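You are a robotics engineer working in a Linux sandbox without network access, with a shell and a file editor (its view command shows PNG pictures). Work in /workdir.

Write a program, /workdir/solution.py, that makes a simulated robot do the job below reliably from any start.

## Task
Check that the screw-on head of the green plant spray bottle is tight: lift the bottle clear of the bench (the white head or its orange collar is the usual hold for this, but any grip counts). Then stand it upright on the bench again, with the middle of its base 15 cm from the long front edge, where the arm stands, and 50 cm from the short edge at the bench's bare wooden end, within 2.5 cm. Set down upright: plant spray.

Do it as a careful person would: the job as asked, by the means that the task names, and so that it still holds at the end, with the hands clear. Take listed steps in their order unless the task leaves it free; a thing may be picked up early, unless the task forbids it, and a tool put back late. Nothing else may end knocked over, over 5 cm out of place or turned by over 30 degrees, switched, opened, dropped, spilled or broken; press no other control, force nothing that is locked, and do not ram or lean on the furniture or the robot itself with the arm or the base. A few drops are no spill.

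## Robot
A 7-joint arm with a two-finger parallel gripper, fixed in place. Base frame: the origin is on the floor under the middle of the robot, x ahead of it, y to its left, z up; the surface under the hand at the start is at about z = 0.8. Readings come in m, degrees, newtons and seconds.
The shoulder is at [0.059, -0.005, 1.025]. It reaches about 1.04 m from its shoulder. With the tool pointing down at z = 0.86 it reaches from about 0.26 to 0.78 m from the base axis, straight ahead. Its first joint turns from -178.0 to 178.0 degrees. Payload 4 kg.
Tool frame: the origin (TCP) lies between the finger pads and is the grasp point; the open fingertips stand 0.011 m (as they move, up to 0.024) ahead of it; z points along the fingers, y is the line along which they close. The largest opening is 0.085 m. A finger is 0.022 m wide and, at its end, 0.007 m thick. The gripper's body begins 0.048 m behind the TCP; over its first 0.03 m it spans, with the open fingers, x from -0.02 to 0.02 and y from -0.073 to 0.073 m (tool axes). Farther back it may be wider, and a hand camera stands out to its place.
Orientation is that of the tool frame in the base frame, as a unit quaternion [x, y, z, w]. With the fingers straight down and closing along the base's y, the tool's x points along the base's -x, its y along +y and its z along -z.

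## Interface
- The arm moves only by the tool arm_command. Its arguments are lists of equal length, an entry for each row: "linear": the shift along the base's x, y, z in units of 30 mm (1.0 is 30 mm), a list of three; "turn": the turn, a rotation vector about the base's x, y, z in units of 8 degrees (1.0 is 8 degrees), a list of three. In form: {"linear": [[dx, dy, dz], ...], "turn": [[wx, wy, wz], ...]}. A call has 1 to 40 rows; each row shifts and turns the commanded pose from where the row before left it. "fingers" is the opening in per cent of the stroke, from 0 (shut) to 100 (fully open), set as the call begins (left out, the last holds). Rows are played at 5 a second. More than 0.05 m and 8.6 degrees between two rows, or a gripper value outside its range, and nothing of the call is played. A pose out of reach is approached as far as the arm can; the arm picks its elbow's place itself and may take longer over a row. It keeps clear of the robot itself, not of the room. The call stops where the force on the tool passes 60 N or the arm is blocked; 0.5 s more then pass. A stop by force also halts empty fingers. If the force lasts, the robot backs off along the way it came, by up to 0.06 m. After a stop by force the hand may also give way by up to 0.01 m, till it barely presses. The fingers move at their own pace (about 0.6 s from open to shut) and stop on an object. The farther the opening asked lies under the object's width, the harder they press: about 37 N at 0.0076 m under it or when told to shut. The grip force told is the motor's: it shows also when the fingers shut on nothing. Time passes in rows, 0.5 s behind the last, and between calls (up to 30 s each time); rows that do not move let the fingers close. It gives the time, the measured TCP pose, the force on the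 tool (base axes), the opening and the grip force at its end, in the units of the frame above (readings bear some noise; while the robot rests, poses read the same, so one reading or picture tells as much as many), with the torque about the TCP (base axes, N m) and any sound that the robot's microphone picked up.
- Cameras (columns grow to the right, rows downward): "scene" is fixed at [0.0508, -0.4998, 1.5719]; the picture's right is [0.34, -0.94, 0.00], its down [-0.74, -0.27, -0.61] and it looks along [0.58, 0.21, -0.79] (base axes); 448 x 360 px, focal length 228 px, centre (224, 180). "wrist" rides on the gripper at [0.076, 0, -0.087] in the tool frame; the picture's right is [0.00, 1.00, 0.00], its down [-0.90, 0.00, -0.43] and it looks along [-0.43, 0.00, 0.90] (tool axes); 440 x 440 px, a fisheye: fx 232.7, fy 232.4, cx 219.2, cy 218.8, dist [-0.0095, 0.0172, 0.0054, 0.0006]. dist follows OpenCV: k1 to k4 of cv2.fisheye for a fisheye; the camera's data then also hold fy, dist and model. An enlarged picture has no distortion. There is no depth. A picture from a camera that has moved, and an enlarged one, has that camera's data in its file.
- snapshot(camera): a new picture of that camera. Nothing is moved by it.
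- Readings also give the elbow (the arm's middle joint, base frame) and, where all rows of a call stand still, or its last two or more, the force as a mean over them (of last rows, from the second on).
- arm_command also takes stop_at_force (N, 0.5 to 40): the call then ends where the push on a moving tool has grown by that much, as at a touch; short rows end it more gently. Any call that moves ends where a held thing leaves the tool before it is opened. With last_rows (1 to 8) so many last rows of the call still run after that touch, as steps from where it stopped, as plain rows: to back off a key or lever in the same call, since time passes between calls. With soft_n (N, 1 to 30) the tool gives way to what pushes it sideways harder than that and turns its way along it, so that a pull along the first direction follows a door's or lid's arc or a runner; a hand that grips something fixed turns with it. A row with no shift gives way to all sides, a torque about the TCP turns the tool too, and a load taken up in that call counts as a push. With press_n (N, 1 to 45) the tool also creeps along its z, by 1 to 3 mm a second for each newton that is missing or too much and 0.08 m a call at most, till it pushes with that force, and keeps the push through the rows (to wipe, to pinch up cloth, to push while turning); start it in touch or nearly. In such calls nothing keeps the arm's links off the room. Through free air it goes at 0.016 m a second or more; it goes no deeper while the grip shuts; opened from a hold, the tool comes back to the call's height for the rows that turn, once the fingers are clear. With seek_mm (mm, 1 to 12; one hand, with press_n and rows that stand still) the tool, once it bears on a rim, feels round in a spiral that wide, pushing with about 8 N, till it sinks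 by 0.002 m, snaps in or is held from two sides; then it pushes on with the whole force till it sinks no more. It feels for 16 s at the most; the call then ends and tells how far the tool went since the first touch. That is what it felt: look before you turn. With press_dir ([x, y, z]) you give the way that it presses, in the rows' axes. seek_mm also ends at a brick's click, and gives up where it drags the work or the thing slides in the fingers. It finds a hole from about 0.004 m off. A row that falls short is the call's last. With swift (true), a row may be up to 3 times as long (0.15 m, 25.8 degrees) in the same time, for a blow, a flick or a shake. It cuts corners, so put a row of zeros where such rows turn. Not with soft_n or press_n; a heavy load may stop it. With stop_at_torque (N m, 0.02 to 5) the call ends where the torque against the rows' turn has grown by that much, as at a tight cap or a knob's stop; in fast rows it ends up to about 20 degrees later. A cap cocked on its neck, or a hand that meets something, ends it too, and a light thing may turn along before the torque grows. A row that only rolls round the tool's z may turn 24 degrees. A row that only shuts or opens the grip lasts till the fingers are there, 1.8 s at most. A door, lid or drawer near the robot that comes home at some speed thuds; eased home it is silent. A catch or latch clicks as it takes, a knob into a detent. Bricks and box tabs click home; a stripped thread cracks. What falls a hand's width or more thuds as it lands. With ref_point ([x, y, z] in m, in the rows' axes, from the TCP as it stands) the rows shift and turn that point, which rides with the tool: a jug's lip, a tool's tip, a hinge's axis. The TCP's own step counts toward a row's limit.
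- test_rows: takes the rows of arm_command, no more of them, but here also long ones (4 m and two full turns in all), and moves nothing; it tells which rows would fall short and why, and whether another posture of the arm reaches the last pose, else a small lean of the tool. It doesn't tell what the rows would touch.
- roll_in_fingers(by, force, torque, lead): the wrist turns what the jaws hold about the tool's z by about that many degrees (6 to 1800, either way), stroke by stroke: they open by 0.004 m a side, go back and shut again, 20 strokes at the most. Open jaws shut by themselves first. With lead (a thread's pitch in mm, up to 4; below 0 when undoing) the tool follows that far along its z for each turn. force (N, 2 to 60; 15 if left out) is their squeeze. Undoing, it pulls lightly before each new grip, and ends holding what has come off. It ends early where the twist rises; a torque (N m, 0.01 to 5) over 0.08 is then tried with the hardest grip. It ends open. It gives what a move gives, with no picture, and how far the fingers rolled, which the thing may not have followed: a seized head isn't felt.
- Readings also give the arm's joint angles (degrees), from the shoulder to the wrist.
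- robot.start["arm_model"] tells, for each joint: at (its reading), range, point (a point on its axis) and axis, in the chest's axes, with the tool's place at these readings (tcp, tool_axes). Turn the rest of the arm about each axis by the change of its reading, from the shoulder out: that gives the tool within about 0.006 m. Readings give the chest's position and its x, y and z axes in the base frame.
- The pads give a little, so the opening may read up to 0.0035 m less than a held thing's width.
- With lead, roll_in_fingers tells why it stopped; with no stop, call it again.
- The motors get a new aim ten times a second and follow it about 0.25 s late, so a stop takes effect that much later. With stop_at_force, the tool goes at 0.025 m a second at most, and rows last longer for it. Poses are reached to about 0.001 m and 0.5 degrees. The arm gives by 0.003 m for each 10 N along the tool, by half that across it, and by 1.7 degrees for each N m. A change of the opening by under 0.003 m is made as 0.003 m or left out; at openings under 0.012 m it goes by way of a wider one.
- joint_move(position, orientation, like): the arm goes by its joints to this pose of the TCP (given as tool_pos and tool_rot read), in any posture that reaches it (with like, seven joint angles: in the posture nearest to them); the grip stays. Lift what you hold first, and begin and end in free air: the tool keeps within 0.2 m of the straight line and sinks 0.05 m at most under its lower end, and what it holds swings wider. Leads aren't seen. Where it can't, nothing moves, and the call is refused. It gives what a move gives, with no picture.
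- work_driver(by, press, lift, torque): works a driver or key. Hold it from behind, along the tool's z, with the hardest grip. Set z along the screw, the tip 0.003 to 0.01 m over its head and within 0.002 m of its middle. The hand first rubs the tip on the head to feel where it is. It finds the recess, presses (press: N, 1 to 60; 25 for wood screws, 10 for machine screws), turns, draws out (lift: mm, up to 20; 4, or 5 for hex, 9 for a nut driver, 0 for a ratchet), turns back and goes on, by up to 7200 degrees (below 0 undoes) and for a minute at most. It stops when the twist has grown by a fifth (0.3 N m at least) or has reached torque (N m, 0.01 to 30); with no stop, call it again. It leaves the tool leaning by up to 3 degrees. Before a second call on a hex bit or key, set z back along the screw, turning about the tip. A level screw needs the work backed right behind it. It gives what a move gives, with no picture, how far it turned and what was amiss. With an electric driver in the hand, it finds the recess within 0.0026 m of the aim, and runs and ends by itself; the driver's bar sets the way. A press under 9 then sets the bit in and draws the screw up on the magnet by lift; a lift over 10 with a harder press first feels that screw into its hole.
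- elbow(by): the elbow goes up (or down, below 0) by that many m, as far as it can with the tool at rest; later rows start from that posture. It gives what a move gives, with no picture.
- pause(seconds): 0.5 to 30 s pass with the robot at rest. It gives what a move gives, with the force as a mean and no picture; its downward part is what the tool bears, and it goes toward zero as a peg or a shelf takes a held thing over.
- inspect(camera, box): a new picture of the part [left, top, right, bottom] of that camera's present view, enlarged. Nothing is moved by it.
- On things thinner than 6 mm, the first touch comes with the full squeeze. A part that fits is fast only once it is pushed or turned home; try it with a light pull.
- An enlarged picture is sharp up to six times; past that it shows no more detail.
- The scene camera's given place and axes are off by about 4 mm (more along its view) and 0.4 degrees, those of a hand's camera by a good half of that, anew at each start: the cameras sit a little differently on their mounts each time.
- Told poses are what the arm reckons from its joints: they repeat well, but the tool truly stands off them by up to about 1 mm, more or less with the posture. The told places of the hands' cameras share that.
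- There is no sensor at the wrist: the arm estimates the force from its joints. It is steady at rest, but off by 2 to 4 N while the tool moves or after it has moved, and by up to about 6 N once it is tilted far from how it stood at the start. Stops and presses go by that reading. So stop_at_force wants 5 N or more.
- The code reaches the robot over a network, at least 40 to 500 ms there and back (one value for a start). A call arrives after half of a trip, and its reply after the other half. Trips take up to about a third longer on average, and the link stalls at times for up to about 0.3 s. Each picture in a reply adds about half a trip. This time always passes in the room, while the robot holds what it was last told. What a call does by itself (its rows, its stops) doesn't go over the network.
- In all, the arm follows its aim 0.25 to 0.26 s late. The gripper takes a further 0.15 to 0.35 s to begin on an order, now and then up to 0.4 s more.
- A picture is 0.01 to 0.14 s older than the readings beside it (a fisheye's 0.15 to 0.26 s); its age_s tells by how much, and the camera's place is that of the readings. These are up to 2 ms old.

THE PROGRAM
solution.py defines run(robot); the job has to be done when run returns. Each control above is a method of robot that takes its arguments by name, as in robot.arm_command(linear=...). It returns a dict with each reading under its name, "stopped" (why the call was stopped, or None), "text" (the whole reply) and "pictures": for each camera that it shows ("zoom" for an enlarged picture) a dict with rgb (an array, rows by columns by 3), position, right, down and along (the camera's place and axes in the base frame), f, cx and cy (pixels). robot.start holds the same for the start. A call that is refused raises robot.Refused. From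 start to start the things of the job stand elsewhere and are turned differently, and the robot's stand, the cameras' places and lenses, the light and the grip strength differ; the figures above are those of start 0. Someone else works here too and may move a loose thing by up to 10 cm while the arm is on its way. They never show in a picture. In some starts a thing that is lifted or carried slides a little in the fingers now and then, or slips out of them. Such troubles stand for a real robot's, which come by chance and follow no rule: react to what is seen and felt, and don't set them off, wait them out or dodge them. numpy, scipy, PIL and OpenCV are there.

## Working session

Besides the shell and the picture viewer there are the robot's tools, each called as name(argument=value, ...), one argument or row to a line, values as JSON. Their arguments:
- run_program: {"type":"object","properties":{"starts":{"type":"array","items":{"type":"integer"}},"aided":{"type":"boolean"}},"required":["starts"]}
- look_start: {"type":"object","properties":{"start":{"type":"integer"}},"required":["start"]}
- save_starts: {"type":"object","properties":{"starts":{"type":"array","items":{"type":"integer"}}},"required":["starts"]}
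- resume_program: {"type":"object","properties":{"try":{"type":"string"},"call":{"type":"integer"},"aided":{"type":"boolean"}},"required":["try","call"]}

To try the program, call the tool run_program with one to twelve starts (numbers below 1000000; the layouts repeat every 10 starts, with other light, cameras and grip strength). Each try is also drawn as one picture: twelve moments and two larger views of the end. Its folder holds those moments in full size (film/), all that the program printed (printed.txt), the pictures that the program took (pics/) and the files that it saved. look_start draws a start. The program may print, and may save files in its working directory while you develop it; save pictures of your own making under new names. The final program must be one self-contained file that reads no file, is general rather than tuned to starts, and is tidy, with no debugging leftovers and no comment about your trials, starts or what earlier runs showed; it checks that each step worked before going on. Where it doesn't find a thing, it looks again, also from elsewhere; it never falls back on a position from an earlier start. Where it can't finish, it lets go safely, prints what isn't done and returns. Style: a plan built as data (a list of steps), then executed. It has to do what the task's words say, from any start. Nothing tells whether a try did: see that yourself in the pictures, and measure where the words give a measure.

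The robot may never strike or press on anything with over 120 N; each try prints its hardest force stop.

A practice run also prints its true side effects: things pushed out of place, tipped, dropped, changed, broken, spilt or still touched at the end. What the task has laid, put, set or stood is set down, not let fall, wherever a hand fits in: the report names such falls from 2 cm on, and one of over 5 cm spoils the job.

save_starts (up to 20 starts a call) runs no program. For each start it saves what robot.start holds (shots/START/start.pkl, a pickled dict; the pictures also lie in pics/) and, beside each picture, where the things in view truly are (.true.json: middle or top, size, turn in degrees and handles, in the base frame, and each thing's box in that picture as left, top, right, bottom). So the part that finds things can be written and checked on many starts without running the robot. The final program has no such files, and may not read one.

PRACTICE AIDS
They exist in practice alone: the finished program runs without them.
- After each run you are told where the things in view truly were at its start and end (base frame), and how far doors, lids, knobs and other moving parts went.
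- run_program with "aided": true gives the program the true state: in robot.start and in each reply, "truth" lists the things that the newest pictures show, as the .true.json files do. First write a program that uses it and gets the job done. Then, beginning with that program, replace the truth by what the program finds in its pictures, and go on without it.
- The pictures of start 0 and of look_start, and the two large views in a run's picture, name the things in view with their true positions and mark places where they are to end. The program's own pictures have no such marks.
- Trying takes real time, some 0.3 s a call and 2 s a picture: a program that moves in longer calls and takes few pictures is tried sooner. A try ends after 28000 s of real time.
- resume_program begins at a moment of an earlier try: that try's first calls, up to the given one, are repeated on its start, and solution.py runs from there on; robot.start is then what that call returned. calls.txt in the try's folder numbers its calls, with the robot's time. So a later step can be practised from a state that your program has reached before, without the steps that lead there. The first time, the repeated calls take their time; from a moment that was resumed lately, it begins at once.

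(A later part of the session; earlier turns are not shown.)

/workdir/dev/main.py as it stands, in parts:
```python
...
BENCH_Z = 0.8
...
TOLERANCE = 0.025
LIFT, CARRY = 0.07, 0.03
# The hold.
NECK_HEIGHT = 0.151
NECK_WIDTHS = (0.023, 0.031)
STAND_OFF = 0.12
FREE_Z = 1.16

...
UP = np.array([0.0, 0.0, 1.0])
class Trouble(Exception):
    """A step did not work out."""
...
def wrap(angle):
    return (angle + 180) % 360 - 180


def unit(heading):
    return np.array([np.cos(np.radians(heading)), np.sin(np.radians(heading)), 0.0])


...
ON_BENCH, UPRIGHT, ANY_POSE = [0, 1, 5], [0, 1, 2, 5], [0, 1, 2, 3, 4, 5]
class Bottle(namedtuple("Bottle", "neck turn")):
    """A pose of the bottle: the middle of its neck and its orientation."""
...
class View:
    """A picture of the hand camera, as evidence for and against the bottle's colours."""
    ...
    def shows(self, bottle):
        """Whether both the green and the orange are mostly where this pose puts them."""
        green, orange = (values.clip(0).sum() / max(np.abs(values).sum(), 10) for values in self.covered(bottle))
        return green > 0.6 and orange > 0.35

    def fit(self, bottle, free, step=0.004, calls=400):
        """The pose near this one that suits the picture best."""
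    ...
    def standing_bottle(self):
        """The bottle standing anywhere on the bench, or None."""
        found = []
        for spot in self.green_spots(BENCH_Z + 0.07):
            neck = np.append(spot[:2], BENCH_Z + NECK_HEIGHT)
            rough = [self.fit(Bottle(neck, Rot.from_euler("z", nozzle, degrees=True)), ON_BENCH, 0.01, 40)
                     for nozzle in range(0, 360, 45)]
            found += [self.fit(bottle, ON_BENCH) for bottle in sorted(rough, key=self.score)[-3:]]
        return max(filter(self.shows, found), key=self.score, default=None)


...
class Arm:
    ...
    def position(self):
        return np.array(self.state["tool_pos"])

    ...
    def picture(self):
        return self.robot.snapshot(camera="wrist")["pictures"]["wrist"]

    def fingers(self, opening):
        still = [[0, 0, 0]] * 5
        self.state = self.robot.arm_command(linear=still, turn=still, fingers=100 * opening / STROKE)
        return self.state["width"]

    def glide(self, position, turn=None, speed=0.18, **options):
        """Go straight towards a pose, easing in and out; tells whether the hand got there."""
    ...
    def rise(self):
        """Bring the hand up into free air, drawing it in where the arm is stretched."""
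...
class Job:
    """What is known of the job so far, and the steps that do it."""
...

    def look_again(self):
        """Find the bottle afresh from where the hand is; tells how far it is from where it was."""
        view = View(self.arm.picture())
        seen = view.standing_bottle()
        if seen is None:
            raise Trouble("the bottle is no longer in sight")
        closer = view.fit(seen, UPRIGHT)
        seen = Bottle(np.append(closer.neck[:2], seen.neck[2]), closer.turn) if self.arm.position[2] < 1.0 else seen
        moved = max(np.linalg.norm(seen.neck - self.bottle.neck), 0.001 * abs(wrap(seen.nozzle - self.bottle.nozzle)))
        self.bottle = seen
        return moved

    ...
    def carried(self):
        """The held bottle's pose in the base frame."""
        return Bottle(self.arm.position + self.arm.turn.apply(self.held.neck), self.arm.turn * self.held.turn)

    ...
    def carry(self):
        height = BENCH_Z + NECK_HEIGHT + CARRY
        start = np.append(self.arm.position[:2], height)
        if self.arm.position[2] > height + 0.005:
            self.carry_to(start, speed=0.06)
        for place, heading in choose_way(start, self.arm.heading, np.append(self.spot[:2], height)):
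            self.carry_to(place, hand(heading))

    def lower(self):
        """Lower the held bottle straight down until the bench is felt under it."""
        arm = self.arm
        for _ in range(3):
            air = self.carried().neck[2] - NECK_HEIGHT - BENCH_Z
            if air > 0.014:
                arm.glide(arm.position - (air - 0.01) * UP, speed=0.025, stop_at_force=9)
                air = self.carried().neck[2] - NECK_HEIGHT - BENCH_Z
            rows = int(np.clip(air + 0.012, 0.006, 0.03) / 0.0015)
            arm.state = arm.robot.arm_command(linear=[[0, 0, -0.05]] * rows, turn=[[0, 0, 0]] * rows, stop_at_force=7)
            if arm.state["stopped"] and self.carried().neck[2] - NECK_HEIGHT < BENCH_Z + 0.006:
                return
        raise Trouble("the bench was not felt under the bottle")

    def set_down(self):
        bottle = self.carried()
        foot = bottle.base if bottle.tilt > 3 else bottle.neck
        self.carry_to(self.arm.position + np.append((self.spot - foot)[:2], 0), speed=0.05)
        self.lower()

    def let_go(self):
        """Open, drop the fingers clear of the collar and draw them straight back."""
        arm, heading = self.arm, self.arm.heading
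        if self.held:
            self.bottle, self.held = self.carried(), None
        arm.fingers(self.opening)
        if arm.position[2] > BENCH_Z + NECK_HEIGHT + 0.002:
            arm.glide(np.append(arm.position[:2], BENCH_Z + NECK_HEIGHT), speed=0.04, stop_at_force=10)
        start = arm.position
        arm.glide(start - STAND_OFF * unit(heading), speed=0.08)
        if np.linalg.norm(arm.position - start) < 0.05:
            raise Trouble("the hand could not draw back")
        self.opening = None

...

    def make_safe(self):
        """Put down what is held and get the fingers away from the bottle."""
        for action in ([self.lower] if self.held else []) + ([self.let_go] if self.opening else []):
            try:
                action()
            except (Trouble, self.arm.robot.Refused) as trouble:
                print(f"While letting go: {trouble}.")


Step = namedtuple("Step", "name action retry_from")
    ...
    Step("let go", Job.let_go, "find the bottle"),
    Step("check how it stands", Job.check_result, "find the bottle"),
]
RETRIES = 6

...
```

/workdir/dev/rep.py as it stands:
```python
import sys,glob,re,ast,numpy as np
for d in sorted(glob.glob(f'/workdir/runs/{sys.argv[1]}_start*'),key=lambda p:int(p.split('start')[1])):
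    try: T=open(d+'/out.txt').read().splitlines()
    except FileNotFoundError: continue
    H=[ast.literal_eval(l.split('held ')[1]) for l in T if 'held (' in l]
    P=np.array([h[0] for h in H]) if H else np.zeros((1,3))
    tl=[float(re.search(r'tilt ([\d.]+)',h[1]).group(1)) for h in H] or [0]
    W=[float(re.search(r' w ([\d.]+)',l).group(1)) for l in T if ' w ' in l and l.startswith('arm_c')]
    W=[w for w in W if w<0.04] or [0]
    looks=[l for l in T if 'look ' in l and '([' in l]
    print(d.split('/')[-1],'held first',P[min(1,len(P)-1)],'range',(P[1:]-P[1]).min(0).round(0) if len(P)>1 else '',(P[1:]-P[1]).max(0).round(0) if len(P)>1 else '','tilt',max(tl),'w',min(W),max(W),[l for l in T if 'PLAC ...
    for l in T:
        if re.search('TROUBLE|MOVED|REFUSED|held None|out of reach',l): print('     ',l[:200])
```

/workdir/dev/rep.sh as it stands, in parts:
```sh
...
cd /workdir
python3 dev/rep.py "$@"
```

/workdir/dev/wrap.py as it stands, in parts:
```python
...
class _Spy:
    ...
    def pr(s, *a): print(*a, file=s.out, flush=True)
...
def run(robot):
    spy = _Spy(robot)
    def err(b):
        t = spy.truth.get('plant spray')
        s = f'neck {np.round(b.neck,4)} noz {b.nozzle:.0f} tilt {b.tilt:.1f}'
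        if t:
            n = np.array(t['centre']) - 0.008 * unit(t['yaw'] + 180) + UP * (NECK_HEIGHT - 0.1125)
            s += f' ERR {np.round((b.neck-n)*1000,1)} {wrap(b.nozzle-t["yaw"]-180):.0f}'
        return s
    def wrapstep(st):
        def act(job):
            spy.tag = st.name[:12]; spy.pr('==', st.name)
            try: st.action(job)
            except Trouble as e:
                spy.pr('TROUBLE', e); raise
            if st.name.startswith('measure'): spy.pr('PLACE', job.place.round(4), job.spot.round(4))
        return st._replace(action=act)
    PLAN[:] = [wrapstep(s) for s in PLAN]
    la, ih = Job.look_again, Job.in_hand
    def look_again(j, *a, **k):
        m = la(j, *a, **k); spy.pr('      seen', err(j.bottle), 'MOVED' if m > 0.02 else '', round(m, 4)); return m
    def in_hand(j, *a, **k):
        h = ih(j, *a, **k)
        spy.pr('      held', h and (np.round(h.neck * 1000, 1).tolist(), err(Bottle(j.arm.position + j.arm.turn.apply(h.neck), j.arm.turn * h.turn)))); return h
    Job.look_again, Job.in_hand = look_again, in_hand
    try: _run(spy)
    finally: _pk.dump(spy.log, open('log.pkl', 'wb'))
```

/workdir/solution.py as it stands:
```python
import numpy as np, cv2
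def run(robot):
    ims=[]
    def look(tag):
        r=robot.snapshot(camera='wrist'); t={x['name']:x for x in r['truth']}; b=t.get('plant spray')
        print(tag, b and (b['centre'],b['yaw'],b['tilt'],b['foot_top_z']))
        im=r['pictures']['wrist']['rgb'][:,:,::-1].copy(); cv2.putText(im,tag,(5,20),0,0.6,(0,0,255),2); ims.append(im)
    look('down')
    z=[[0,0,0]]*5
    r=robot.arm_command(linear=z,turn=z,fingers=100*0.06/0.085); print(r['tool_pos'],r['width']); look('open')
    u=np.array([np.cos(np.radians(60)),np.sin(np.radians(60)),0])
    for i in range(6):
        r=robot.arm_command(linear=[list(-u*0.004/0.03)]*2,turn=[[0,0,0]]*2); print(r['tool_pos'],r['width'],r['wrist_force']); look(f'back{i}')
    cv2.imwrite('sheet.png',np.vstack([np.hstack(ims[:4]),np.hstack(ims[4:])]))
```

```bash
cd /workdir && cat > dev/replay.py <<'E'
import numpy as np, cv2
def run(robot):
    st=[robot.start]
    def look(tag):
        r=robot.snapshot(camera='wrist'); t={x['name']:x for x in r['truth']}; b=t.get('plant spray')
        s=st[0]; print(tag, s['tool_pos'][2], s['width'], np.round(s.get('mean force') or s['wrist_force'],1), b and (b['centre'],b['yaw'],b['tilt'],b['foot_top_z']))
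        return r
    z=[[0,0,0]]*5
    def fing(w): st[0]=robot.arm_command(linear=z,turn=z,fingers=100*w/0.085)
    def goz(h):
        d=h-st[0]['tool_pos'][2]; st[0]=robot.arm_command(linear=[[0,0,d/0.03/2]]*2+[[0,0,0]],turn=[[0,0,0]]*3)
    look('start')
    for h in (0.944,0.946,0.947,0.948,0.949,0.950,0.951,0.952,0.953):
        goz(h); fing(0); look(f'shut {h}'); fing(0.045); look('   open')
E
cp dev/replay.py solution.py
```

```text
(no output)
```

resume_program(
  try="010_start27",
  call=15,
  aided=true,
)

```text
start 27: the program ran to its end; ended at 91 s after 46 calls; force stops 0; side effects: none; picture: runs/012_start27/film.png
truly, at the start (base frame, m): plant spray middle [0.691, 0.079, 0.912], turned -90.0 degrees; bench front top [0.595, -0.24, 0.8], turned -90.0 degrees; plant spray trigger middle [0.691, 0.11, 0.98], turned to -0.0 degrees (shut 0.0, open 20.0)
truly, at the end (base frame, m): plant spray middle [0.69, 0.08, 0.912], turned -90.0 degrees; bench front top [0.595, -0.24, 0.8], turned -90.0 degrees; plant spray trigger middle [0.69, 0.111, 0.98], turned to -0.0 degrees (shut 0.0, open 20.0); blue mini drawer middle [0.998, 0.206, 0.938], slid to -0.0 (shut 0.0, open 0.088); red mini drawer middle [0.998, 0.206, 0.996], slid to 0.0 (shut 0.0, open 0.088); mini drawer tower middle [0.998, 0.212, 0.919], turned -90.0 degrees; green mini drawer middle [0.998, 0.206, 0.88], slid to -0.0 (shut 0.0, open 0.088); pink mini drawer middle [0.998, 0.206, 0.822], slid to -0.0 (shut 0.0, open 0.088); front clamp screw middle [0.758, 0.46, 0.823], turned to 0.0 degrees (shut 0.0, open 1440.0); front clamp jaw middle [0.81, 0.46, 0.821], slid to 0.0 (shut 0.0, open 0.012); silver moulding offcut middle [1.108, 0.107, 0.809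], turned 92.0 degrees
truly, parts that move: plant spray trigger turns from 0 (shut) to 20 (open) degrees: -0 at the start, -0 to -0 on the way, -0 at the end; red mini drawer slides from 0 (shut) to 88 (open) mm: 0 at the start, 0 to 0 on the way, 0 at the end; blue mini drawer slides from 0 (shut) to 88 (open) mm: -0 at the start, -0 to -0 on the way, -0 at the end; green mini drawer slides from 0 (shut) to 88 (open) mm: -0 at the start, -0 to -0 on the way, -0 at the end; pink mini drawer slides from 0 (shut) to 88 (open) mm: -0 at the start, -0 to -0 on the way, -0 at the end; front clamp screw turns from 0 (shut) to 1440 (open) degrees: 0 at the start, 0 to 0 on the way, 0 at the end; front clamp jaw slides from 0 (shut) to 12 (open) mm: 0 at the start, 0 to 0 on the way, 0 at the end
start 0.9514 0.0601 [ 0.8 -1.7 -1.3] ([0.691, 0.079, 0.912], -90.0, 0, [0.8, 1.025])
shut 0.944 0.9446 0.0296 [ 1.7 -0.1  2.4] ([0.69, 0.08, 0.913], -90.0, 1, [0.8, 1.026])
   open 0.9442 0.0452 [1.5 0.2 1.5] ([0.691, 0.079, 0.912], -90.0, 0, [0.8, 1.025])
shut 0.946 0.9461 0.0289 [ 2.8 -0.8  0.2] ([0.69, 0.08, 0.913], -90.0, 1, [0.8, 1.026])
   open 0.9461 0.0452 [ 2.6 -0.7 -0.6] ([0.691, 0.079, 0.912], -90.0, 0, [0.8, 1.025])
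shut 0.947 0.9474 0.0281 [ 3.  -0.9 -0.7] ([0.69, 0.08, 0.913], -90.0, 1, [0.8, 1.025])
   open 0.9466 0.0452 [ 2.1 -0.5 -0.9] ([0.691, 0.079, 0.912], -90.0, 0, [0.8, 1.025])
shut 0.948 0.9478 0.0281 [ 1.7 -1.7 -1. ] ([0.689, 0.08, 0.913], -90.0, 1, [0.8, 1.026])
   open 0.9478 0.0452 [ 1.2 -1.4 -1.2] ([0.691, 0.08, 0.912], -90.0, 0, [0.8, 1.025])
shut 0.949 0.9491 0.0281 [ 1.4 -2.1 -1.5] ([0.69, 0.08, 0.913], -90.0, 1, [0.8, 1.026])
   open 0.9494 0.0452 [ 1.3 -1.6 -1.9] ([0.691, 0.08, 0.912], -90.0, 0, [0.8, 1.025])
shut 0.95 0.9502 0.0276 [ 1.4 -1.6  0.5] ([0.69, 0.08, 0.913], -90.0, 1, [0.8, 1.025])
   open 0.9497 0.0452 [ 1.1 -0.8 -0.1] ([0.691, 0.08, 0.912], -90.0, 0, [0.8, 1.025])
shut 0.951 0.9512 0.0276 [ 1.5 -0.1  0.4] ([0.69, 0.08, 0.913], -90.0, 0, [0.8, 1.025])
   open 0.951 0.0452 [1.7 0.7 0.1] ([0.691, 0.08, 0.912], -90.0, 0, [0.8, 1.025])
shut 0.952 0.9518 0.0276 [0.7 0.7 0.2] ([0.69, 0.08, 0.912], -90.0, 0, [0.8, 1.025])
   open 0.9522 0.0452 [-0.3  1.   0.4] ([0.69, 0.08, 0.912], -90.0, 0, [0.8, 1.025])
shut 0.953 0.9533 0.0325 [0.4 0.7 0.5] ([0.69, 0.08, 0.912], -90.0, 0, [0.8, 1.025])
   open 0.9534 0.0447 [0.5 0.9 0.5] ([0.69, 0.08, 0.912], -90.0, 0, [0.8, 1.025])
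```

```bash
cd /workdir && cat > dev/moved.py <<'E'
import sys,glob,pickle,numpy as np
for d in sorted(sum([glob.glob(f'/workdir/runs/{p}_start*') for p in sys.argv[1:]],[]),key=lambda p:int(p.split('start')[1])):
    try: L=pickle.load(open(d+'/log.pkl','rb'))
    except FileNotFoundError: continue
    seen={}
    for i,e in enumerate(L):
        for n,t in e['truth'].items():
            c=t.get('centre') or t.get('top')
            if c is None: continue
            if n.startswith('plant spray') and not e['tag'].startswith(('measure','find','come')): continue
            if n in seen and np.linalg.norm(np.array(c)-seen[n])>0.004: print(d.split('/')[-1],i,e['tag'],n,seen[n],c)
            seen[n]=np.array(c)
    print(d.split('/')[-1],seen.get('plant spray'),end='; ')
E
python3 dev/moved.py 009 010
```

```text
009_start20 [ 0.586 -0.362  0.912]; 009_start21 [ 0.549 -0.254  0.912]; 009_start22 [ 0.468 -0.087  0.912]; 009_start23 [ 0.617 -0.225  0.912]; 010_start24 [ 0.632 -0.292  0.912]; 010_start25 [ 0.694 -0.131  0.912]; 010_start26 [ 0.711 -0.083  0.912]; 010_start27 14 find the bot plant spray [0.691 0.079 0.912] [0.682, -0.008, 0.822]
010_start27 [ 0.682 -0.008  0.822]; 010_start28 [ 0.638 -0.178  0.912]; 010_start29 [ 0.495 -0.324  0.912]; 010_start30 [ 0.586 -0.362  0.912]; 010_start31 [ 0.549 -0.254  0.912]; 010_start32 [ 0.468 -0.087  0.912]; 010_start33 [ 0.617 -0.225  0.912]; 010_start34 [ 0.632 -0.292  0.912]; 010_start35 [ 0.694 -0.131  0.912]; 
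```

```bash
cd /workdir && python3 - <<'E'
s=open('dev/main.py').read()
def rep(a,b):
    global s
    assert s.count(a)==1,a
    s=s.replace(a,b)
rep('''NECK_HEIGHT = 0.151
NECK_WIDTHS = (0.023, 0.031)
''','''NECK_HEIGHT = 0.149
NECK_WIDTHS = (0.023, 0.031)
LOOSE = 0.036
''')
a=s.index('    def lower(self):'); b=s.index('    def set_down(self):')
s=s[:a]+'''    def lower(self):
        """Lower the held bottle straight down until the bench stops it."""
        arm = self.arm
        for _ in range(3):
            if arm.position[2] > GRIP_Z + 0.016:
                arm.glide(np.append(arm.position[:2], GRIP_Z + 0.012), speed=0.025, stop_at_force=9)
            rows = int(np.clip(arm.position[2] - GRIP_Z + 0.008, 0.003, 0.03) / 0.0015)
            arm.state = arm.robot.arm_command(linear=[[0, 0, -0.05]] * rows, turn=[[0, 0, 0]] * rows, stop_at_force=7)
            if arm.position[2] < GRIP_Z + 0.008:
                return
        raise Trouble("the bottle does not come down to the bench")

'''+s[b:]
a=s.index('    def let_go(self):'); b=s.index('    def make_safe(self):')
s=s[:a]+'''    def stands_free(self):
        """Whether the bottle is seen upright where it was put, and so does not hang on a finger."""
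        view = View(self.arm.picture())
        seen = view.fit(view.fit(self.bottle, UPRIGHT), ANY_POSE, 0.002)
        return view.shows(seen) and seen.tilt < 4.5 and np.linalg.norm((seen.neck - self.bottle.neck)[:2]) < 0.009

    def let_go(self):
        """Loosen the fingers, drop them clear of the collar, open them and draw straight back."""
        arm, back = self.arm, -unit(self.arm.heading)
        if self.held:
            upright = Rot.from_euler("z", self.carried().nozzle, degrees=True)
            self.bottle, self.held = Bottle(self.carried().base + NECK_HEIGHT * UP, upright), None
            arm.fingers(LOOSE)
        start = arm.position
        for drop in (0.002, 0.006):
            start[2] = GRIP_Z - drop
            arm.glide(start, speed=0.03, stop_at_force=10)
            arm.fingers(self.opening)
            arm.glide(start + 0.02 * back, speed=0.025)
            if self.stands_free():
                break
        arm.glide(start + 0.05 * back, speed=0.025)
        arm.glide(start + STAND_OFF * back, speed=0.08)
        if np.linalg.norm(arm.position - start) < 0.07:
            raise Trouble("the hand could not draw back")
        self.opening = None

    def check_result(self):
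        view = View(self.arm.picture())
        self.locate(view)
        tilt = view.fit(self.bottle, ANY_POSE).tilt
        error = np.linalg.norm((self.bottle.base - self.place)[:2])
        if tilt > 5 or np.linalg.norm((self.bottle.base - self.spot)[:2]) > 0.012 or error > 0.7 * TOLERANCE:
            raise Trouble(f"the bottle stands {1000 * error:.0f} mm from its place, tilted by {tilt:.0f} degrees")
        print(f"The bottle was lifted and stands upright {1000 * error:.0f} mm from its measured place.")

    def withdraw(self):
        self.arm.rise()

'''+s[b:]
rep('''    def look_again(self):
        """Find the bottle afresh from where the hand is; tells how far it is from where it was."""
        view = View(self.arm.picture())
        seen = view.standing_bottle()''','''    def look_again(self):
        return self.locate(View(self.arm.picture()))

    def locate(self, view):
        """Find the bottle afresh in this view; tells how far it is from where it was."""
        seen = view.standing_bottle()''')
rep('''STAND_OFF = 0.12
''','''GRIP_Z = BENCH_Z + NECK_HEIGHT
STAND_OFF = 0.12
''')
rep("np.append(spot[:2], BENCH_Z + NECK_HEIGHT)","np.append(spot[:2], GRIP_Z)")
rep("height = BENCH_Z + NECK_HEIGHT + CARRY","height = GRIP_Z + CARRY")
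rep('''    Step("check how it stands", Job.check_result, "find the bottle"),
''','''    Step("check how it stands", Job.check_result, "find the bottle"),
    Step("take the hand away", Job.withdraw, "take the hand away"),
''')
open('dev/main.py','w').write(s)
w=open('dev/wrap.py').read()
w=w.replace("la, ih = Job.look_again, Job.in_hand","la, ih, sf = Job.locate, Job.in_hand, Job.stands_free")
w=w.replace("    Job.look_again, Job.in_hand = look_again, in_hand","""    def stands_free(j):
        ok = sf(j); v = View(spy.log[-1]['pic']); b = v.fit(v.fit(j.bottle, UPRIGHT), ANY_POSE, 0.002)
        spy.pr('      free' if ok else '      NOTFREE', round(b.tilt, 1), np.round((b.neck - j.bottle.neck) * 1000, 1), err(b)); return ok
    Job.locate, Job.in_hand, Job.stands_free = look_again, in_hand, stands_free""")
open('dev/wrap.py','w').write(w)
r=open('dev/rep.py').read()
r=r.replace("'TROUBLE|MOVED|REFUSED|held None|out of reach'","'TROUBLE|MOVED|REFUSED|held None|out of reach|NOTFREE|heard'")
r=r.replace("[l for l in T if 'PLACE' in l][-1:][0][6:20] if any('PLACE' in l for l in T) else '')","[l[6:40] for l in T if '  free' in l], 'down', [re.search(r', ([\\d.]+)\\] F',l).group(1) for l in T if 'stopped in' in l])")
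open('dev/rep.py','w').write(r)
E
cat dev/main.py dev/wrap.py > solution.py; python3 -c "import solution"
```

```text
(no output)
```

run_program(
  starts=[27,36,37,38,39,40,41,42,43,44,45,47],
  aided=true,
)

```text
start 27: the program ran to its end; ended at 78 s after 39 calls; force stops 0; side effects: none; picture: runs/013_start27/film.png
truly, at the start (base frame, m): plant spray middle [0.691, 0.079, 0.912], turned -90.0 degrees; bench front top [0.595, -0.24, 0.8], turned -90.0 degrees; plant spray trigger middle [0.691, 0.11, 0.98], turned to -0.0 degrees (shut 0.0, open 20.0)
truly, at the end (base frame, m): plant spray middle [0.621, 0.305, 0.912], turned -91.0 degrees; bench front top [0.595, -0.24, 0.8], turned -90.0 degrees; plant spray trigger middle [0.621, 0.336, 0.98], turned to -0.0 degrees (shut 0.0, open 20.0)
truly, parts that move: plant spray trigger turns from 0 (shut) to 20 (open) degrees: -0 at the start, -0 to -0 on the way, -0 at the end; red mini drawer slides from 0 (shut) to 88 (open) mm: 0 at the start, 0 to 0 on the way, 0 at the end; blue mini drawer slides from 0 (shut) to 88 (open) mm: -0 at the start, -0 to -0 on the way, -0 at the end; green mini drawer slides from 0 (shut) to 88 (open) mm: -0 at the start, -0 to -0 on the way, -0 at the end; pink mini drawer slides from 0 (shut) to 88 (open) mm: -0 at the start, -0 to -0 on the way, -0 at the end; front clamp screw turns from 0 (shut) to 1440 (open) degrees: 0 at the start, 0 to 0 on the way, 0 at the end; front clamp jaw slides from 0 (shut) to 12 (open) mm: 0 at the start, 0 to 0 on the way, 0 at the end; pliers handle turns from 0 (shut) to 14 (open) degrees: 14 at the start, 14 to 14 on the way, 14 at the end
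The bottle was lifted and stands upright 1 mm from its measured place.

start 36: the program ran to its end; ended at 83 s after 41 calls; force stops 0; side effects: none; picture: runs/013_start36/film.png
truly, at the start (base frame, m): plant spray middle [0.711, -0.083, 0.912], turned -90.0 degrees; bench front top [0.645, -0.29, 0.8], turned -90.0 degrees; plant spray trigger middle [0.711, -0.052, 0.98], turned to -0.0 degrees (shut 0.0, open 20.0)
truly, at the end (base frame, m): plant spray middle [0.668, 0.259, 0.912], turned -90.0 degrees; bench front top [0.645, -0.29, 0.8], turned -90.0 degrees; plant spray trigger middle [0.668, 0.29, 0.98], turned to -0.0 degrees (shut 0.0, open 20.0); flat-nose pliers middle [0.652, 0.401, 0.807], turned -90.0 degrees; pliers handle middle [0.685, 0.41, 0.806], turned to 14.0 degrees (shut 0.0, open 14.0)
truly, parts that move: plant spray trigger turns from 0 (shut) to 20 (open) degrees: -0 at the start, -0 to -0 on the way, -0 at the end; blue mini drawer slides from 0 (shut) to 88 (open) mm: -0 at the start, -0 to -0 on the way, -0 at the end; red mini drawer slides from 0 (shut) to 88 (open) mm: 0 at the start, 0 to 0 on the way, 0 at the end; green mini drawer slides from 0 (shut) to 88 (open) mm: -0 at the start, -0 to -0 on the way, -0 at the end; pink mini drawer slides from 0 (shut) to 88 (open) mm: -0 at the start, -0 to -0 on the way, -0 at the end; pliers handle turns from 0 (shut) to 14 (open) degrees: 14 at the start, 14 to 14 on the way, 14 at the end; front clamp screw turns from 0 (shut) to 1440 (open) degrees: 0 at the start, 0 to 0 on the way, 0 at the end; front clamp jaw slides from 0 (shut) to 12 (open) mm: 0 at the start, 0 to 0 on the way, 0 at the end
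The bottle was lifted and stands upright 3 mm from its measured place.

start 37: the program ran to its end; ended at 86 s after 39 calls; force stops 0; side effects: none; picture: runs/013_start37/film.png
truly, at the start (base frame, m): plant spray middle [0.691, 0.079, 0.912], turned -90.0 degrees; bench front top [0.595, -0.24, 0.8], turned -90.0 degrees; plant spray trigger middle [0.691, 0.11, 0.98], turned to -0.0 degrees (shut 0.0, open 20.0)
truly, at the end (base frame, m): plant spray middle [0.62, 0.319, 0.912], turned -90.0 degrees; bench front top [0.595, -0.24, 0.8], turned -90.0 degrees; plant spray trigger middle [0.62, 0.35, 0.98], turned to -0.0 degrees (shut 0.0, open 20.0)
truly, parts that move: plant spray trigger turns from 0 (shut) to 20 (open) degrees: -0 at the start, -0 to -0 on the way, -0 at the end; red mini drawer slides from 0 (shut) to 88 (open) mm: 0 at the start, 0 to 0 on the way, 0 at the end; blue mini drawer slides from 0 (shut) to 88 (open) mm: -0 at the start, -0 to -0 on the way, -0 at the end; green mini drawer slides from 0 (shut) to 88 (open) mm: -0 at the start, -0 to -0 on the way, -0 at the end; pink mini drawer slides from 0 (shut) to 88 (open) mm: -0 at the start, -0 to -0 on the way, -0 at the end; front clamp screw turns from 0 (shut) to 1440 (open) degrees: 0 at the start, 0 to 0 on the way, 0 at the end; front clamp jaw slides from 0 (shut) to 12 (open) mm: 0 at the start, 0 to 0 on the way, 0 at the end; pliers handle turns from 0 (shut) to 14 (open) degrees: 14 at the start, 14 to 14 on the way, 14 at the end
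The bottle was lifted and stands upright 4 mm from its measured place.

start 38: the program ran to its end; ended at 89 s after 40 calls; force stops 0; side effects: none; picture: runs/013_start38/film.png
truly, at the start (base frame, m): plant spray middle [0.638, -0.178, 0.912], turned -90.0 degrees; bench front top [0.595, -0.29, 0.8], turned -90.0 degrees
truly, at the end (base frame, m): plant spray middle [0.618, 0.261, 0.912], turned -80.0 degrees; bench front top [0.595, -0.29, 0.8], turned -90.0 degrees; plant spray trigger middle [0.613, 0.291, 0.98], turned to -0.0 degrees (shut 0.0, open 20.0)
truly, parts that move: plant spray trigger turns from 0 (shut) to 20 (open) degrees: -0 at the start, -0 to -0 on the way, -0 at the end; red mini drawer slides from 0 (shut) to 88 (open) mm: 0 at the start, 0 to 0 on the way, 0 at the end; blue mini drawer slides from 0 (shut) to 88 (open) mm: -0 at the start, -0 to -0 on the way, -0 at the end; green mini drawer slides from 0 (shut) to 88 (open) mm: -0 at the start, -0 to -0 on the way, -0 at the end; pink mini drawer slides from 0 (shut) to 88 (open) mm: -0 at the start, -0 to -0 on the way, -0 at the end; front clamp screw turns from 0 (shut) to 1440 (open) degrees: 0 at the start, 0 to 0 on the way, 0 at the end; pliers handle turns from 0 (shut) to 14 (open) degrees: 14 at the start, 14 to 14 on the way, 14 at the end; front clamp jaw slides from 0 (shut) to 12 (open) mm: 0 at the start, 0 to 0 on the way, 0 at the end
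The bottle was lifted and stands upright 0 mm from its measured place.

start 39: the program ran to its end; ended at 83 s after 44 calls; force stops 0; side effects: none; picture: runs/013_start39/film.png
truly, at the start (base frame, m): plant spray middle [0.495, -0.324, 0.912], turned -90.0 degrees; bench front top [0.595, -0.29, 0.8], turned -90.0 degrees; plant spray trigger middle [0.495, -0.293, 0.98], turned to -0.0 degrees (shut 0.0, open 20.0)
truly, at the end (base frame, m): plant spray middle [0.614, 0.263, 0.912], turned -40.0 degrees; plant spray trigger middle [0.591, 0.282, 0.98], turned to -0.0 degrees (shut 0.0, open 20.0)
truly, parts that move: plant spray trigger turns from 0 (shut) to 20 (open) degrees: -0 at the start, -0 to -0 on the way, -0 at the end; pliers handle turns from 0 (shut) to 14 (open) degrees: 14 at the start, 14 to 14 on the way, 14 at the end; front clamp screw turns from 0 (shut) to 1440 (open) degrees: 0 at the start, 0 to 0 on the way, 0 at the end; front clamp jaw slides from 0 (shut) to 12 (open) mm: 0 at the start, 0 to 0 on the way, 0 at the end; red mini drawer slides from 0 (shut) to 88 (open) mm: 0 at the start, 0 to 0 on the way, 0 at the end; blue mini drawer slides from 0 (shut) to 88 (open) mm: -0 at the start, -0 to -0 on the way, -0 at the end; green mini drawer slides from 0 (shut) to 88 (open) mm: -0 at the start, -0 to -0 on the way, -0 at the end; pink mini drawer slides from 0 (shut) to 88 (open) mm: -0 at the start, -0 to -0 on the way, -0 at the end
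The bottle was lifted and stands upright 5 mm from its measured place.

start 40: the program ran to its end; ended at 83 s after 45 calls; force stops 0; side effects: none; picture: runs/013_start40/film.png
truly, at the start (base frame, m): plant spray middle [0.586, -0.362, 0.912], turned -90.0 degrees; bench front top [0.545, -0.24, 0.8], turned -90.0 degrees; flat-nose pliers middle [0.552, 0.493, 0.807], turned -90.0 degrees; pliers handle middle [0.585, 0.502, 0.806], turned to 14.0 degrees (shut 0.0, open 14.0)
truly, at the end (base frame, m): plant spray middle [0.563, 0.31, 0.912], turned -39.0 degrees; bench front top [0.545, -0.24, 0.8], turned -90.0 degrees; plant spray trigger middle [0.539, 0.329, 0.98], turned to -0.0 degrees (shut 0.0, open 20.0)
truly, parts that move: pliers handle turns from 0 (shut) to 14 (open) degrees: 14 at the start, 14 to 14 on the way, 14 at the end; plant spray trigger turns from 0 (shut) to 20 (open) degrees: -0 at the start, -0 to -0 on the way, -0 at the end; red mini drawer slides from 0 (shut) to 88 (open) mm: 0 at the start, 0 to 0 on the way, 0 at the end; blue mini drawer slides from 0 (shut) to 88 (open) mm: -0 at the start, -0 to -0 on the way, -0 at the end; green mini drawer slides from 0 (shut) to 88 (open) mm: -0 at the start, -0 to -0 on the way, -0 at the end; pink mini drawer slides from 0 (shut) to 88 (open) mm: -0 at the start, -0 to -0 on the way, -0 at the end; front clamp screw turns from 0 (shut) to 1440 (open) degrees: 0 at the start, 0 to 0 on the way, 0 at the end; front clamp jaw slides from 0 (shut) to 12 (open) mm: 0 at the start, 0 to 0 on the way, 0 at the end
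The bottle was lifted and stands upright 3 mm from its measured place.

start 41: the program ran to its end; ended at 86 s after 43 calls; force stops 0; side effects: none; picture: runs/013_start41/film.png
truly, at the start (base frame, m): plant spray middle [0.549, -0.254, 0.912], turned -90.0 degrees; bench front top [0.595, -0.29, 0.8], turned -90.0 degrees; flat-nose pliers middle [0.602, 0.393, 0.807], turned -90.0 degrees; pliers handle middle [0.635, 0.402, 0.806], turned to 14.0 degrees (shut 0.0, open 14.0); front clamp screw middle [0.758, 0.41, 0.823], turned to 0.0 degrees (shut 0.0, open 1440.0); front clamp jaw middle [0.81, 0.41, 0.821], slid to 0.0 (shut 0.0, open 0.012)
truly, at the end (base frame, m): plant spray middle [0.614, 0.254, 0.912], turned -39.0 degrees; bench front top [0.595, -0.29, 0.8], turned -90.0 degrees; plant spray trigger middle [0.59, 0.274, 0.98], turned to -0.0 degrees (shut 0.0, open 20.0); flat-nose pliers middle [0.602, 0.393, 0.807], turned -90.0 degrees; pliers handle middle [0.635, 0.402, 0.806], turned to 14.0 degrees (shut 0.0, open 14.0)
truly, parts that move: pliers handle turns from 0 (shut) to 14 (open) degrees: 14 at the start, 14 to 14 on the way, 14 at the end; front clamp screw turns from 0 (shut) to 1440 (open) degrees: 0 at the start, 0 to 0 on the way, 0 at the end; front clamp jaw slides from 0 (shut) to 12 (open) mm: 0 at the start, 0 to 0 on the way, 0 at the end; plant spray trigger turns from 0 (shut) to 20 (open) degrees: -0 at the start, -0 to -0 on the way, -0 at the end; red mini drawer slides from 0 (shut) to 88 (open) mm: 0 at the start, 0 to 0 on the way, 0 at the end; blue mini drawer slides from 0 (shut) to 88 (open) mm: -0 at the start, -0 to -0 on the way, -0 at the end; green mini drawer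 slides from 0 (shut) to 88 (open) mm: -0 at the start, -0 to -0 on the way, -0 at the end; pink mini drawer slides from 0 (shut) to 88 (open) mm: -0 at the start, -0 to -0 on the way, -0 at the end
The bottle was lifted and stands upright 2 mm from its measured place.

start 42: the program ran to its end; ended at 74 s after 41 calls; force stops 0; side effects: none; picture: runs/013_start42/film.png
truly, at the start (base frame, m): plant spray middle [0.468, -0.087, 0.912], turned -90.0 degrees; bench front top [0.545, -0.29, 0.8], turned -90.0 degrees; flat-nose pliers middle [0.552, 0.441, 0.807], turned -90.0 degrees; pliers handle middle [0.585, 0.45, 0.806], turned to 14.0 degrees (shut 0.0, open 14.0)
truly, at the end (base frame, m): plant spray middle [0.57, 0.261, 0.912], turned -80.0 degrees; bench front top [0.545, -0.29, 0.8], turned -90.0 degrees; plant spray trigger middle [0.565, 0.291, 0.98], turned to -0.0 degrees (shut 0.0, open 20.0)
truly, parts that move: pliers handle turns from 0 (shut) to 14 (open) degrees: 14 at the start, 14 to 14 on the way, 14 at the end; plant spray trigger turns from 0 (shut) to 20 (open) degrees: -0 at the start, -0 to -0 on the way, -0 at the end; front clamp screw turns from 0 (shut) to 1440 (open) degrees: 0 at the start, 0 to 0 on the way, 0 at the end; front clamp jaw slides from 0 (shut) to 12 (open) mm: 0 at the start, 0 to 0 on the way, 0 at the end; red mini drawer slides from 0 (shut) to 88 (open) mm: 0 at the start, 0 to 0 on the way, 0 at the end; blue mini drawer slides from 0 (shut) to 88 (open) mm: -0 at the start, -0 to -0 on the way, -0 at the end; green mini drawer slides from 0 (shut) to 88 (open) mm: -0 at the start, -0 to -0 on the way, -0 at the end; pink mini drawer slides from 0 (shut) to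 88 (open) mm: -0 at the start, -0 to -0 on the way, -0 at the end
The bottle was lifted and stands upright 1 mm from its measured place.

start 43: the program ran to its end; ended at 89 s after 43 calls; force stops 0; side effects: none; picture: runs/013_start43/film.png
truly, at the start (base frame, m): plant spray middle [0.617, -0.225, 0.912], turned -90.0 degrees; bench front top [0.545, -0.29, 0.8], turned -90.0 degrees
truly, at the end (base frame, m): plant spray middle [0.562, 0.256, 0.912], turned -39.0 degrees; bench front top [0.545, -0.29, 0.8], turned -90.0 degrees; plant spray trigger middle [0.539, 0.275, 0.98], turned to -0.0 degrees (shut 0.0, open 20.0)
truly, parts that move: front clamp screw turns from 0 (shut) to 1440 (open) degrees: 0 at the start, 0 to 0 on the way, 0 at the end; plant spray trigger turns from 0 (shut) to 20 (open) degrees: -0 at the start, -0 to -0 on the way, -0 at the end; red mini drawer slides from 0 (shut) to 88 (open) mm: 0 at the start, 0 to 0 on the way, 0 at the end; blue mini drawer slides from 0 (shut) to 88 (open) mm: -0 at the start, -0 to -0 on the way, -0 at the end; green mini drawer slides from 0 (shut) to 88 (open) mm: -0 at the start, -0 to -0 on the way, -0 at the end; pink mini drawer slides from 0 (shut) to 88 (open) mm: -0 at the start, -0 to -0 on the way, -0 at the end; pliers handle turns from 0 (shut) to 14 (open) degrees: 14 at the start, 14 to 14 on the way, 14 at the end; front clamp jaw slides from 0 (shut) to 12 (open) mm: 0 at the start, 0 to 0 on the way, 0 at the end
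The bottle was lifted and stands upright 1 mm from its measured place.

start 44: the program ran to its end; ended at 79 s after 42 calls; force stops 0; side effects: none; picture: runs/013_start44/film.png
truly, at the start (base frame, m): plant spray middle [0.632, -0.292, 0.912], turned -90.0 degrees; bench front top [0.595, -0.34, 0.8], turned -90.0 degrees; flat-nose pliers middle [0.602, 0.352, 0.807], turned -90.0 degrees; pliers handle middle [0.635, 0.361, 0.806], turned to 14.0 degrees (shut 0.0, open 14.0)
truly, at the end (base frame, m): plant spray middle [0.615, 0.207, 0.912], turned -51.0 degrees; bench front top [0.595, -0.34, 0.8], turned -90.0 degrees; plant spray trigger middle [0.596, 0.23, 0.98], turned to -0.0 degrees (shut 0.0, open 20.0); flat-nose pliers middle [0.602, 0.352, 0.807], turned -90.0 degrees; pliers handle middle [0.635, 0.361, 0.806], turned to 14.0 degrees (shut 0.0, open 14.0)
truly, parts that move: pliers handle turns from 0 (shut) to 14 (open) degrees: 14 at the start, 14 to 14 on the way, 14 at the end; plant spray trigger turns from 0 (shut) to 20 (open) degrees: -0 at the start, -0 to -0 on the way, -0 at the end; red mini drawer slides from 0 (shut) to 88 (open) mm: 0 at the start, 0 to 0 on the way, 0 at the end; blue mini drawer slides from 0 (shut) to 88 (open) mm: -0 at the start, -0 to -0 on the way, -0 at the end; green mini drawer slides from 0 (shut) to 88 (open) mm: -0 at the start, -0 to -0 on the way, -0 at the end; pink mini drawer slides from 0 (shut) to 88 (open) mm: -0 at the start, -0 to -0 on the way, -0 at the end; front clamp screw turns from 0 (shut) to 1440 (open) degrees: 0 at the start, 0 to 0 on the way, 0 at the end; front clamp jaw slides from 0 (shut) to 12 (open) mm: 0 at the start, 0 to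 0 on the way, 0 at the end
The bottle was lifted and stands upright 1 mm from its measured place.

start 45: the program ran to its end; ended at 96 s after 41 calls; force stops 0; side effects: none; picture: runs/013_start45/film.png
truly, at the start (base frame, m): plant spray middle [0.694, -0.131, 0.912], turned -90.0 degrees; bench front top [0.645, -0.29, 0.8], turned -90.0 degrees; plant spray trigger middle [0.694, -0.1, 0.98], turned to -0.0 degrees (shut 0.0, open 20.0)
truly, at the end (base frame, m): plant spray middle [0.667, 0.254, 0.912], turned -93.0 degrees; bench front top [0.645, -0.29, 0.8], turned -90.0 degrees; plant spray trigger middle [0.669, 0.285, 0.98], turned to -0.0 degrees (shut 0.0, open 20.0)
truly, parts that move: plant spray trigger turns from 0 (shut) to 20 (open) degrees: -0 at the start, -0 to -0 on the way, -0 at the end; red mini drawer slides from 0 (shut) to 88 (open) mm: 0 at the start, 0 to 0 on the way, 0 at the end; blue mini drawer slides from 0 (shut) to 88 (open) mm: -0 at the start, -0 to -0 on the way, -0 at the end; green mini drawer slides from 0 (shut) to 88 (open) mm: -0 at the start, -0 to -0 on the way, -0 at the end; pink mini drawer slides from 0 (shut) to 88 (open) mm: -0 at the start, -0 to -0 on the way, -0 at the end; front clamp screw turns from 0 (shut) to 1440 (open) degrees: 0 at the start, 0 to 0 on the way, 0 at the end; front clamp jaw slides from 0 (shut) to 12 (open) mm: 0 at the start, 0 to 0 on the way, 0 at the end; pliers handle turns from 0 (shut) to 14 (open) degrees: 14 at the start, 14 to 14 on the way, 14 at the end
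The bottle was lifted and stands upright 0 mm from its measured place.

start 47: the program ran to its end; ended at 74 s after 39 calls; force stops 0; side effects: none; picture: runs/013_start47/film.png
truly, at the start (base frame, m): plant spray middle [0.691, 0.079, 0.912], turned -90.0 degrees; bench front top [0.595, -0.24, 0.8], turned -90.0 degrees; plant spray trigger middle [0.691, 0.11, 0.98], turned to -0.0 degrees (shut 0.0, open 20.0)
truly, at the end (base frame, m): plant spray middle [0.623, 0.311, 0.912], turned -90.0 degrees; bench front top [0.595, -0.24, 0.8], turned -90.0 degrees; plant spray trigger middle [0.623, 0.341, 0.98], turned to -0.0 degrees (shut 0.0, open 20.0)
truly, parts that move: plant spray trigger turns from 0 (shut) to 20 (open) degrees: -0 at the start, -0 to -0 on the way, -0 at the end; blue mini drawer slides from 0 (shut) to 88 (open) mm: -0 at the start, -0 to -0 on the way, -0 at the end; red mini drawer slides from 0 (shut) to 88 (open) mm: 0 at the start, 0 to 0 on the way, 0 at the end; green mini drawer slides from 0 (shut) to 88 (open) mm: -0 at the start, -0 to -0 on the way, -0 at the end; pink mini drawer slides from 0 (shut) to 88 (open) mm: -0 at the start, -0 to -0 on the way, -0 at the end; front clamp screw turns from 0 (shut) to 1440 (open) degrees: 0 at the start, 0 to 0 on the way, 0 at the end; front clamp jaw slides from 0 (shut) to 12 (open) mm: 0 at the start, 0 to 0 on the way, 0 at the end; pliers handle turns from 0 (shut) to 14 (open) degrees: 14 at the start, 14 to 14 on the way, 14 at the end
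The bottle was lifted and stands upright 2 mm from its measured place.
```

```bash
cd /workdir; python3 dev/rep.py 013; python3 dev/moved.py 013
```

```text
013_start27 held first [-2.3 -1.1  2.8] range [-2. -0. -3.] [0. 0. 0.] tilt 2.4 w 0.0276 0.0359 ['free 0.6 [-4.4  4.8 -2.7] neck [0.'] down ['0.9522']
013_start36 held first [ 0.2 -1.9 -1.1] range [-0.  0. -1.] [1. 1. 0.] tilt 1.0 w 0.0281 0.036 ['free 0.5 [ 0.9 -1.5 -0.9] neck [0.'] down ['0.9489']
013_start37 held first [ 0.  -1.1 -1.3] range [-0. -0. -1.] [1. 1. 0.] tilt 1.6 w 0.0281 0.0364 ['free 0.0 [-2.4 -2.1 -0.9] neck [0.'] down ['0.9493']
013_start38 held first [-1.3  0.9  0.8] range [-0.  0. -1.] [1. 0. 0.] tilt 1.0 w 0.0279 0.0359 ['free 0.8 [ 0.  -1.2 -0.5] neck [0.'] down ['0.9493']
013_start39 held first [ 1.3 -0.7 -1.3] range [-0. -0. -0.] [0. 0. 0.] tilt 0.9 w 0.0276 0.036 ['free 0.1 [2.4 0.6 0.6] neck [0.618'] down ['0.9488']
013_start40 held first [-2.2 -1.3 -0.3] range [-3. -0. -0.] [0. 0. 0.] tilt 0.7 w 0.0276 0.036 ['free 0.1 [ 1.8 -0.7 -0.1] neck [0.'] down ['0.9521']
013_start41 held first [-2.  -2.   0.2] range [-4.  0.  0.] [0. 1. 1.] tilt 0.6 w 0.0275 0.0358 ['free 0.1 [2.1 1.1 0.5] neck [0.619'] down ['0.9524']
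013_start42 held first [-0.1 -0.3 -0.4] range [-1. -0. -0.] [0. 0. 0.] tilt 1.0 w 0.0279 0.036 ['free 0.9 [-0.1 -1.8 -0.5] neck [0.'] down ['0.9493']
013_start43 held first [-2.8 -1.6 -1.2] range [-2. -0. -0.] [0. 0. 0.] tilt 0.6 w 0.0277 0.0367 ['free 0.5 [ 2.1  0.5 -0.1] neck [0.'] down ['0.9511']
013_start44 held first [ 0.9  1.1 -0.3] range [-4. -0. -1.] [0. 1. 0.] tilt 0.9 w 0.0277 0.036 ['free 0.0 [ 0.1  0.7 -0.2] neck [0.'] down ['0.9518']
013_start45 held first [-5.2 -0.8  3.6] range [-3.  0. -4.] [1. 1. 0.] tilt 2.5 w 0.0272 0.0368 ['free 0.3 [-3.3  3.2 -1.3] neck [0.'] down ['0.9515']
013_start47 held first [-0.8  0.9 -0.6] range [ 0.  0. -1.] [1. 1. 0.] tilt 1.6 w 0.0281 0.0365 ['free 1.1 [-2.3  4.  -3.2] neck [0.'] down ['0.9493']
013_start27 [0.691 0.079 0.912]; 013_start36 [ 0.711 -0.083  0.912]; 013_start37 [0.691 0.079 0.912]; 013_start38 [ 0.638 -0.178  0.912]; 013_start39 [ 0.495 -0.324  0.912]; 013_start40 [ 0.586 -0.362  0.912]; 013_start41 [ 0.549 -0.254  0.912]; 013_start42 [ 0.468 -0.087  0.912]; 013_start43 [ 0.617 -0.225  0.912]; 013_start44 [ 0.632 -0.292  0.912]; 013_start45 [ 0.694 -0.131  0.912]; 013_start47 [0.691 0.079 0.912]; 
```

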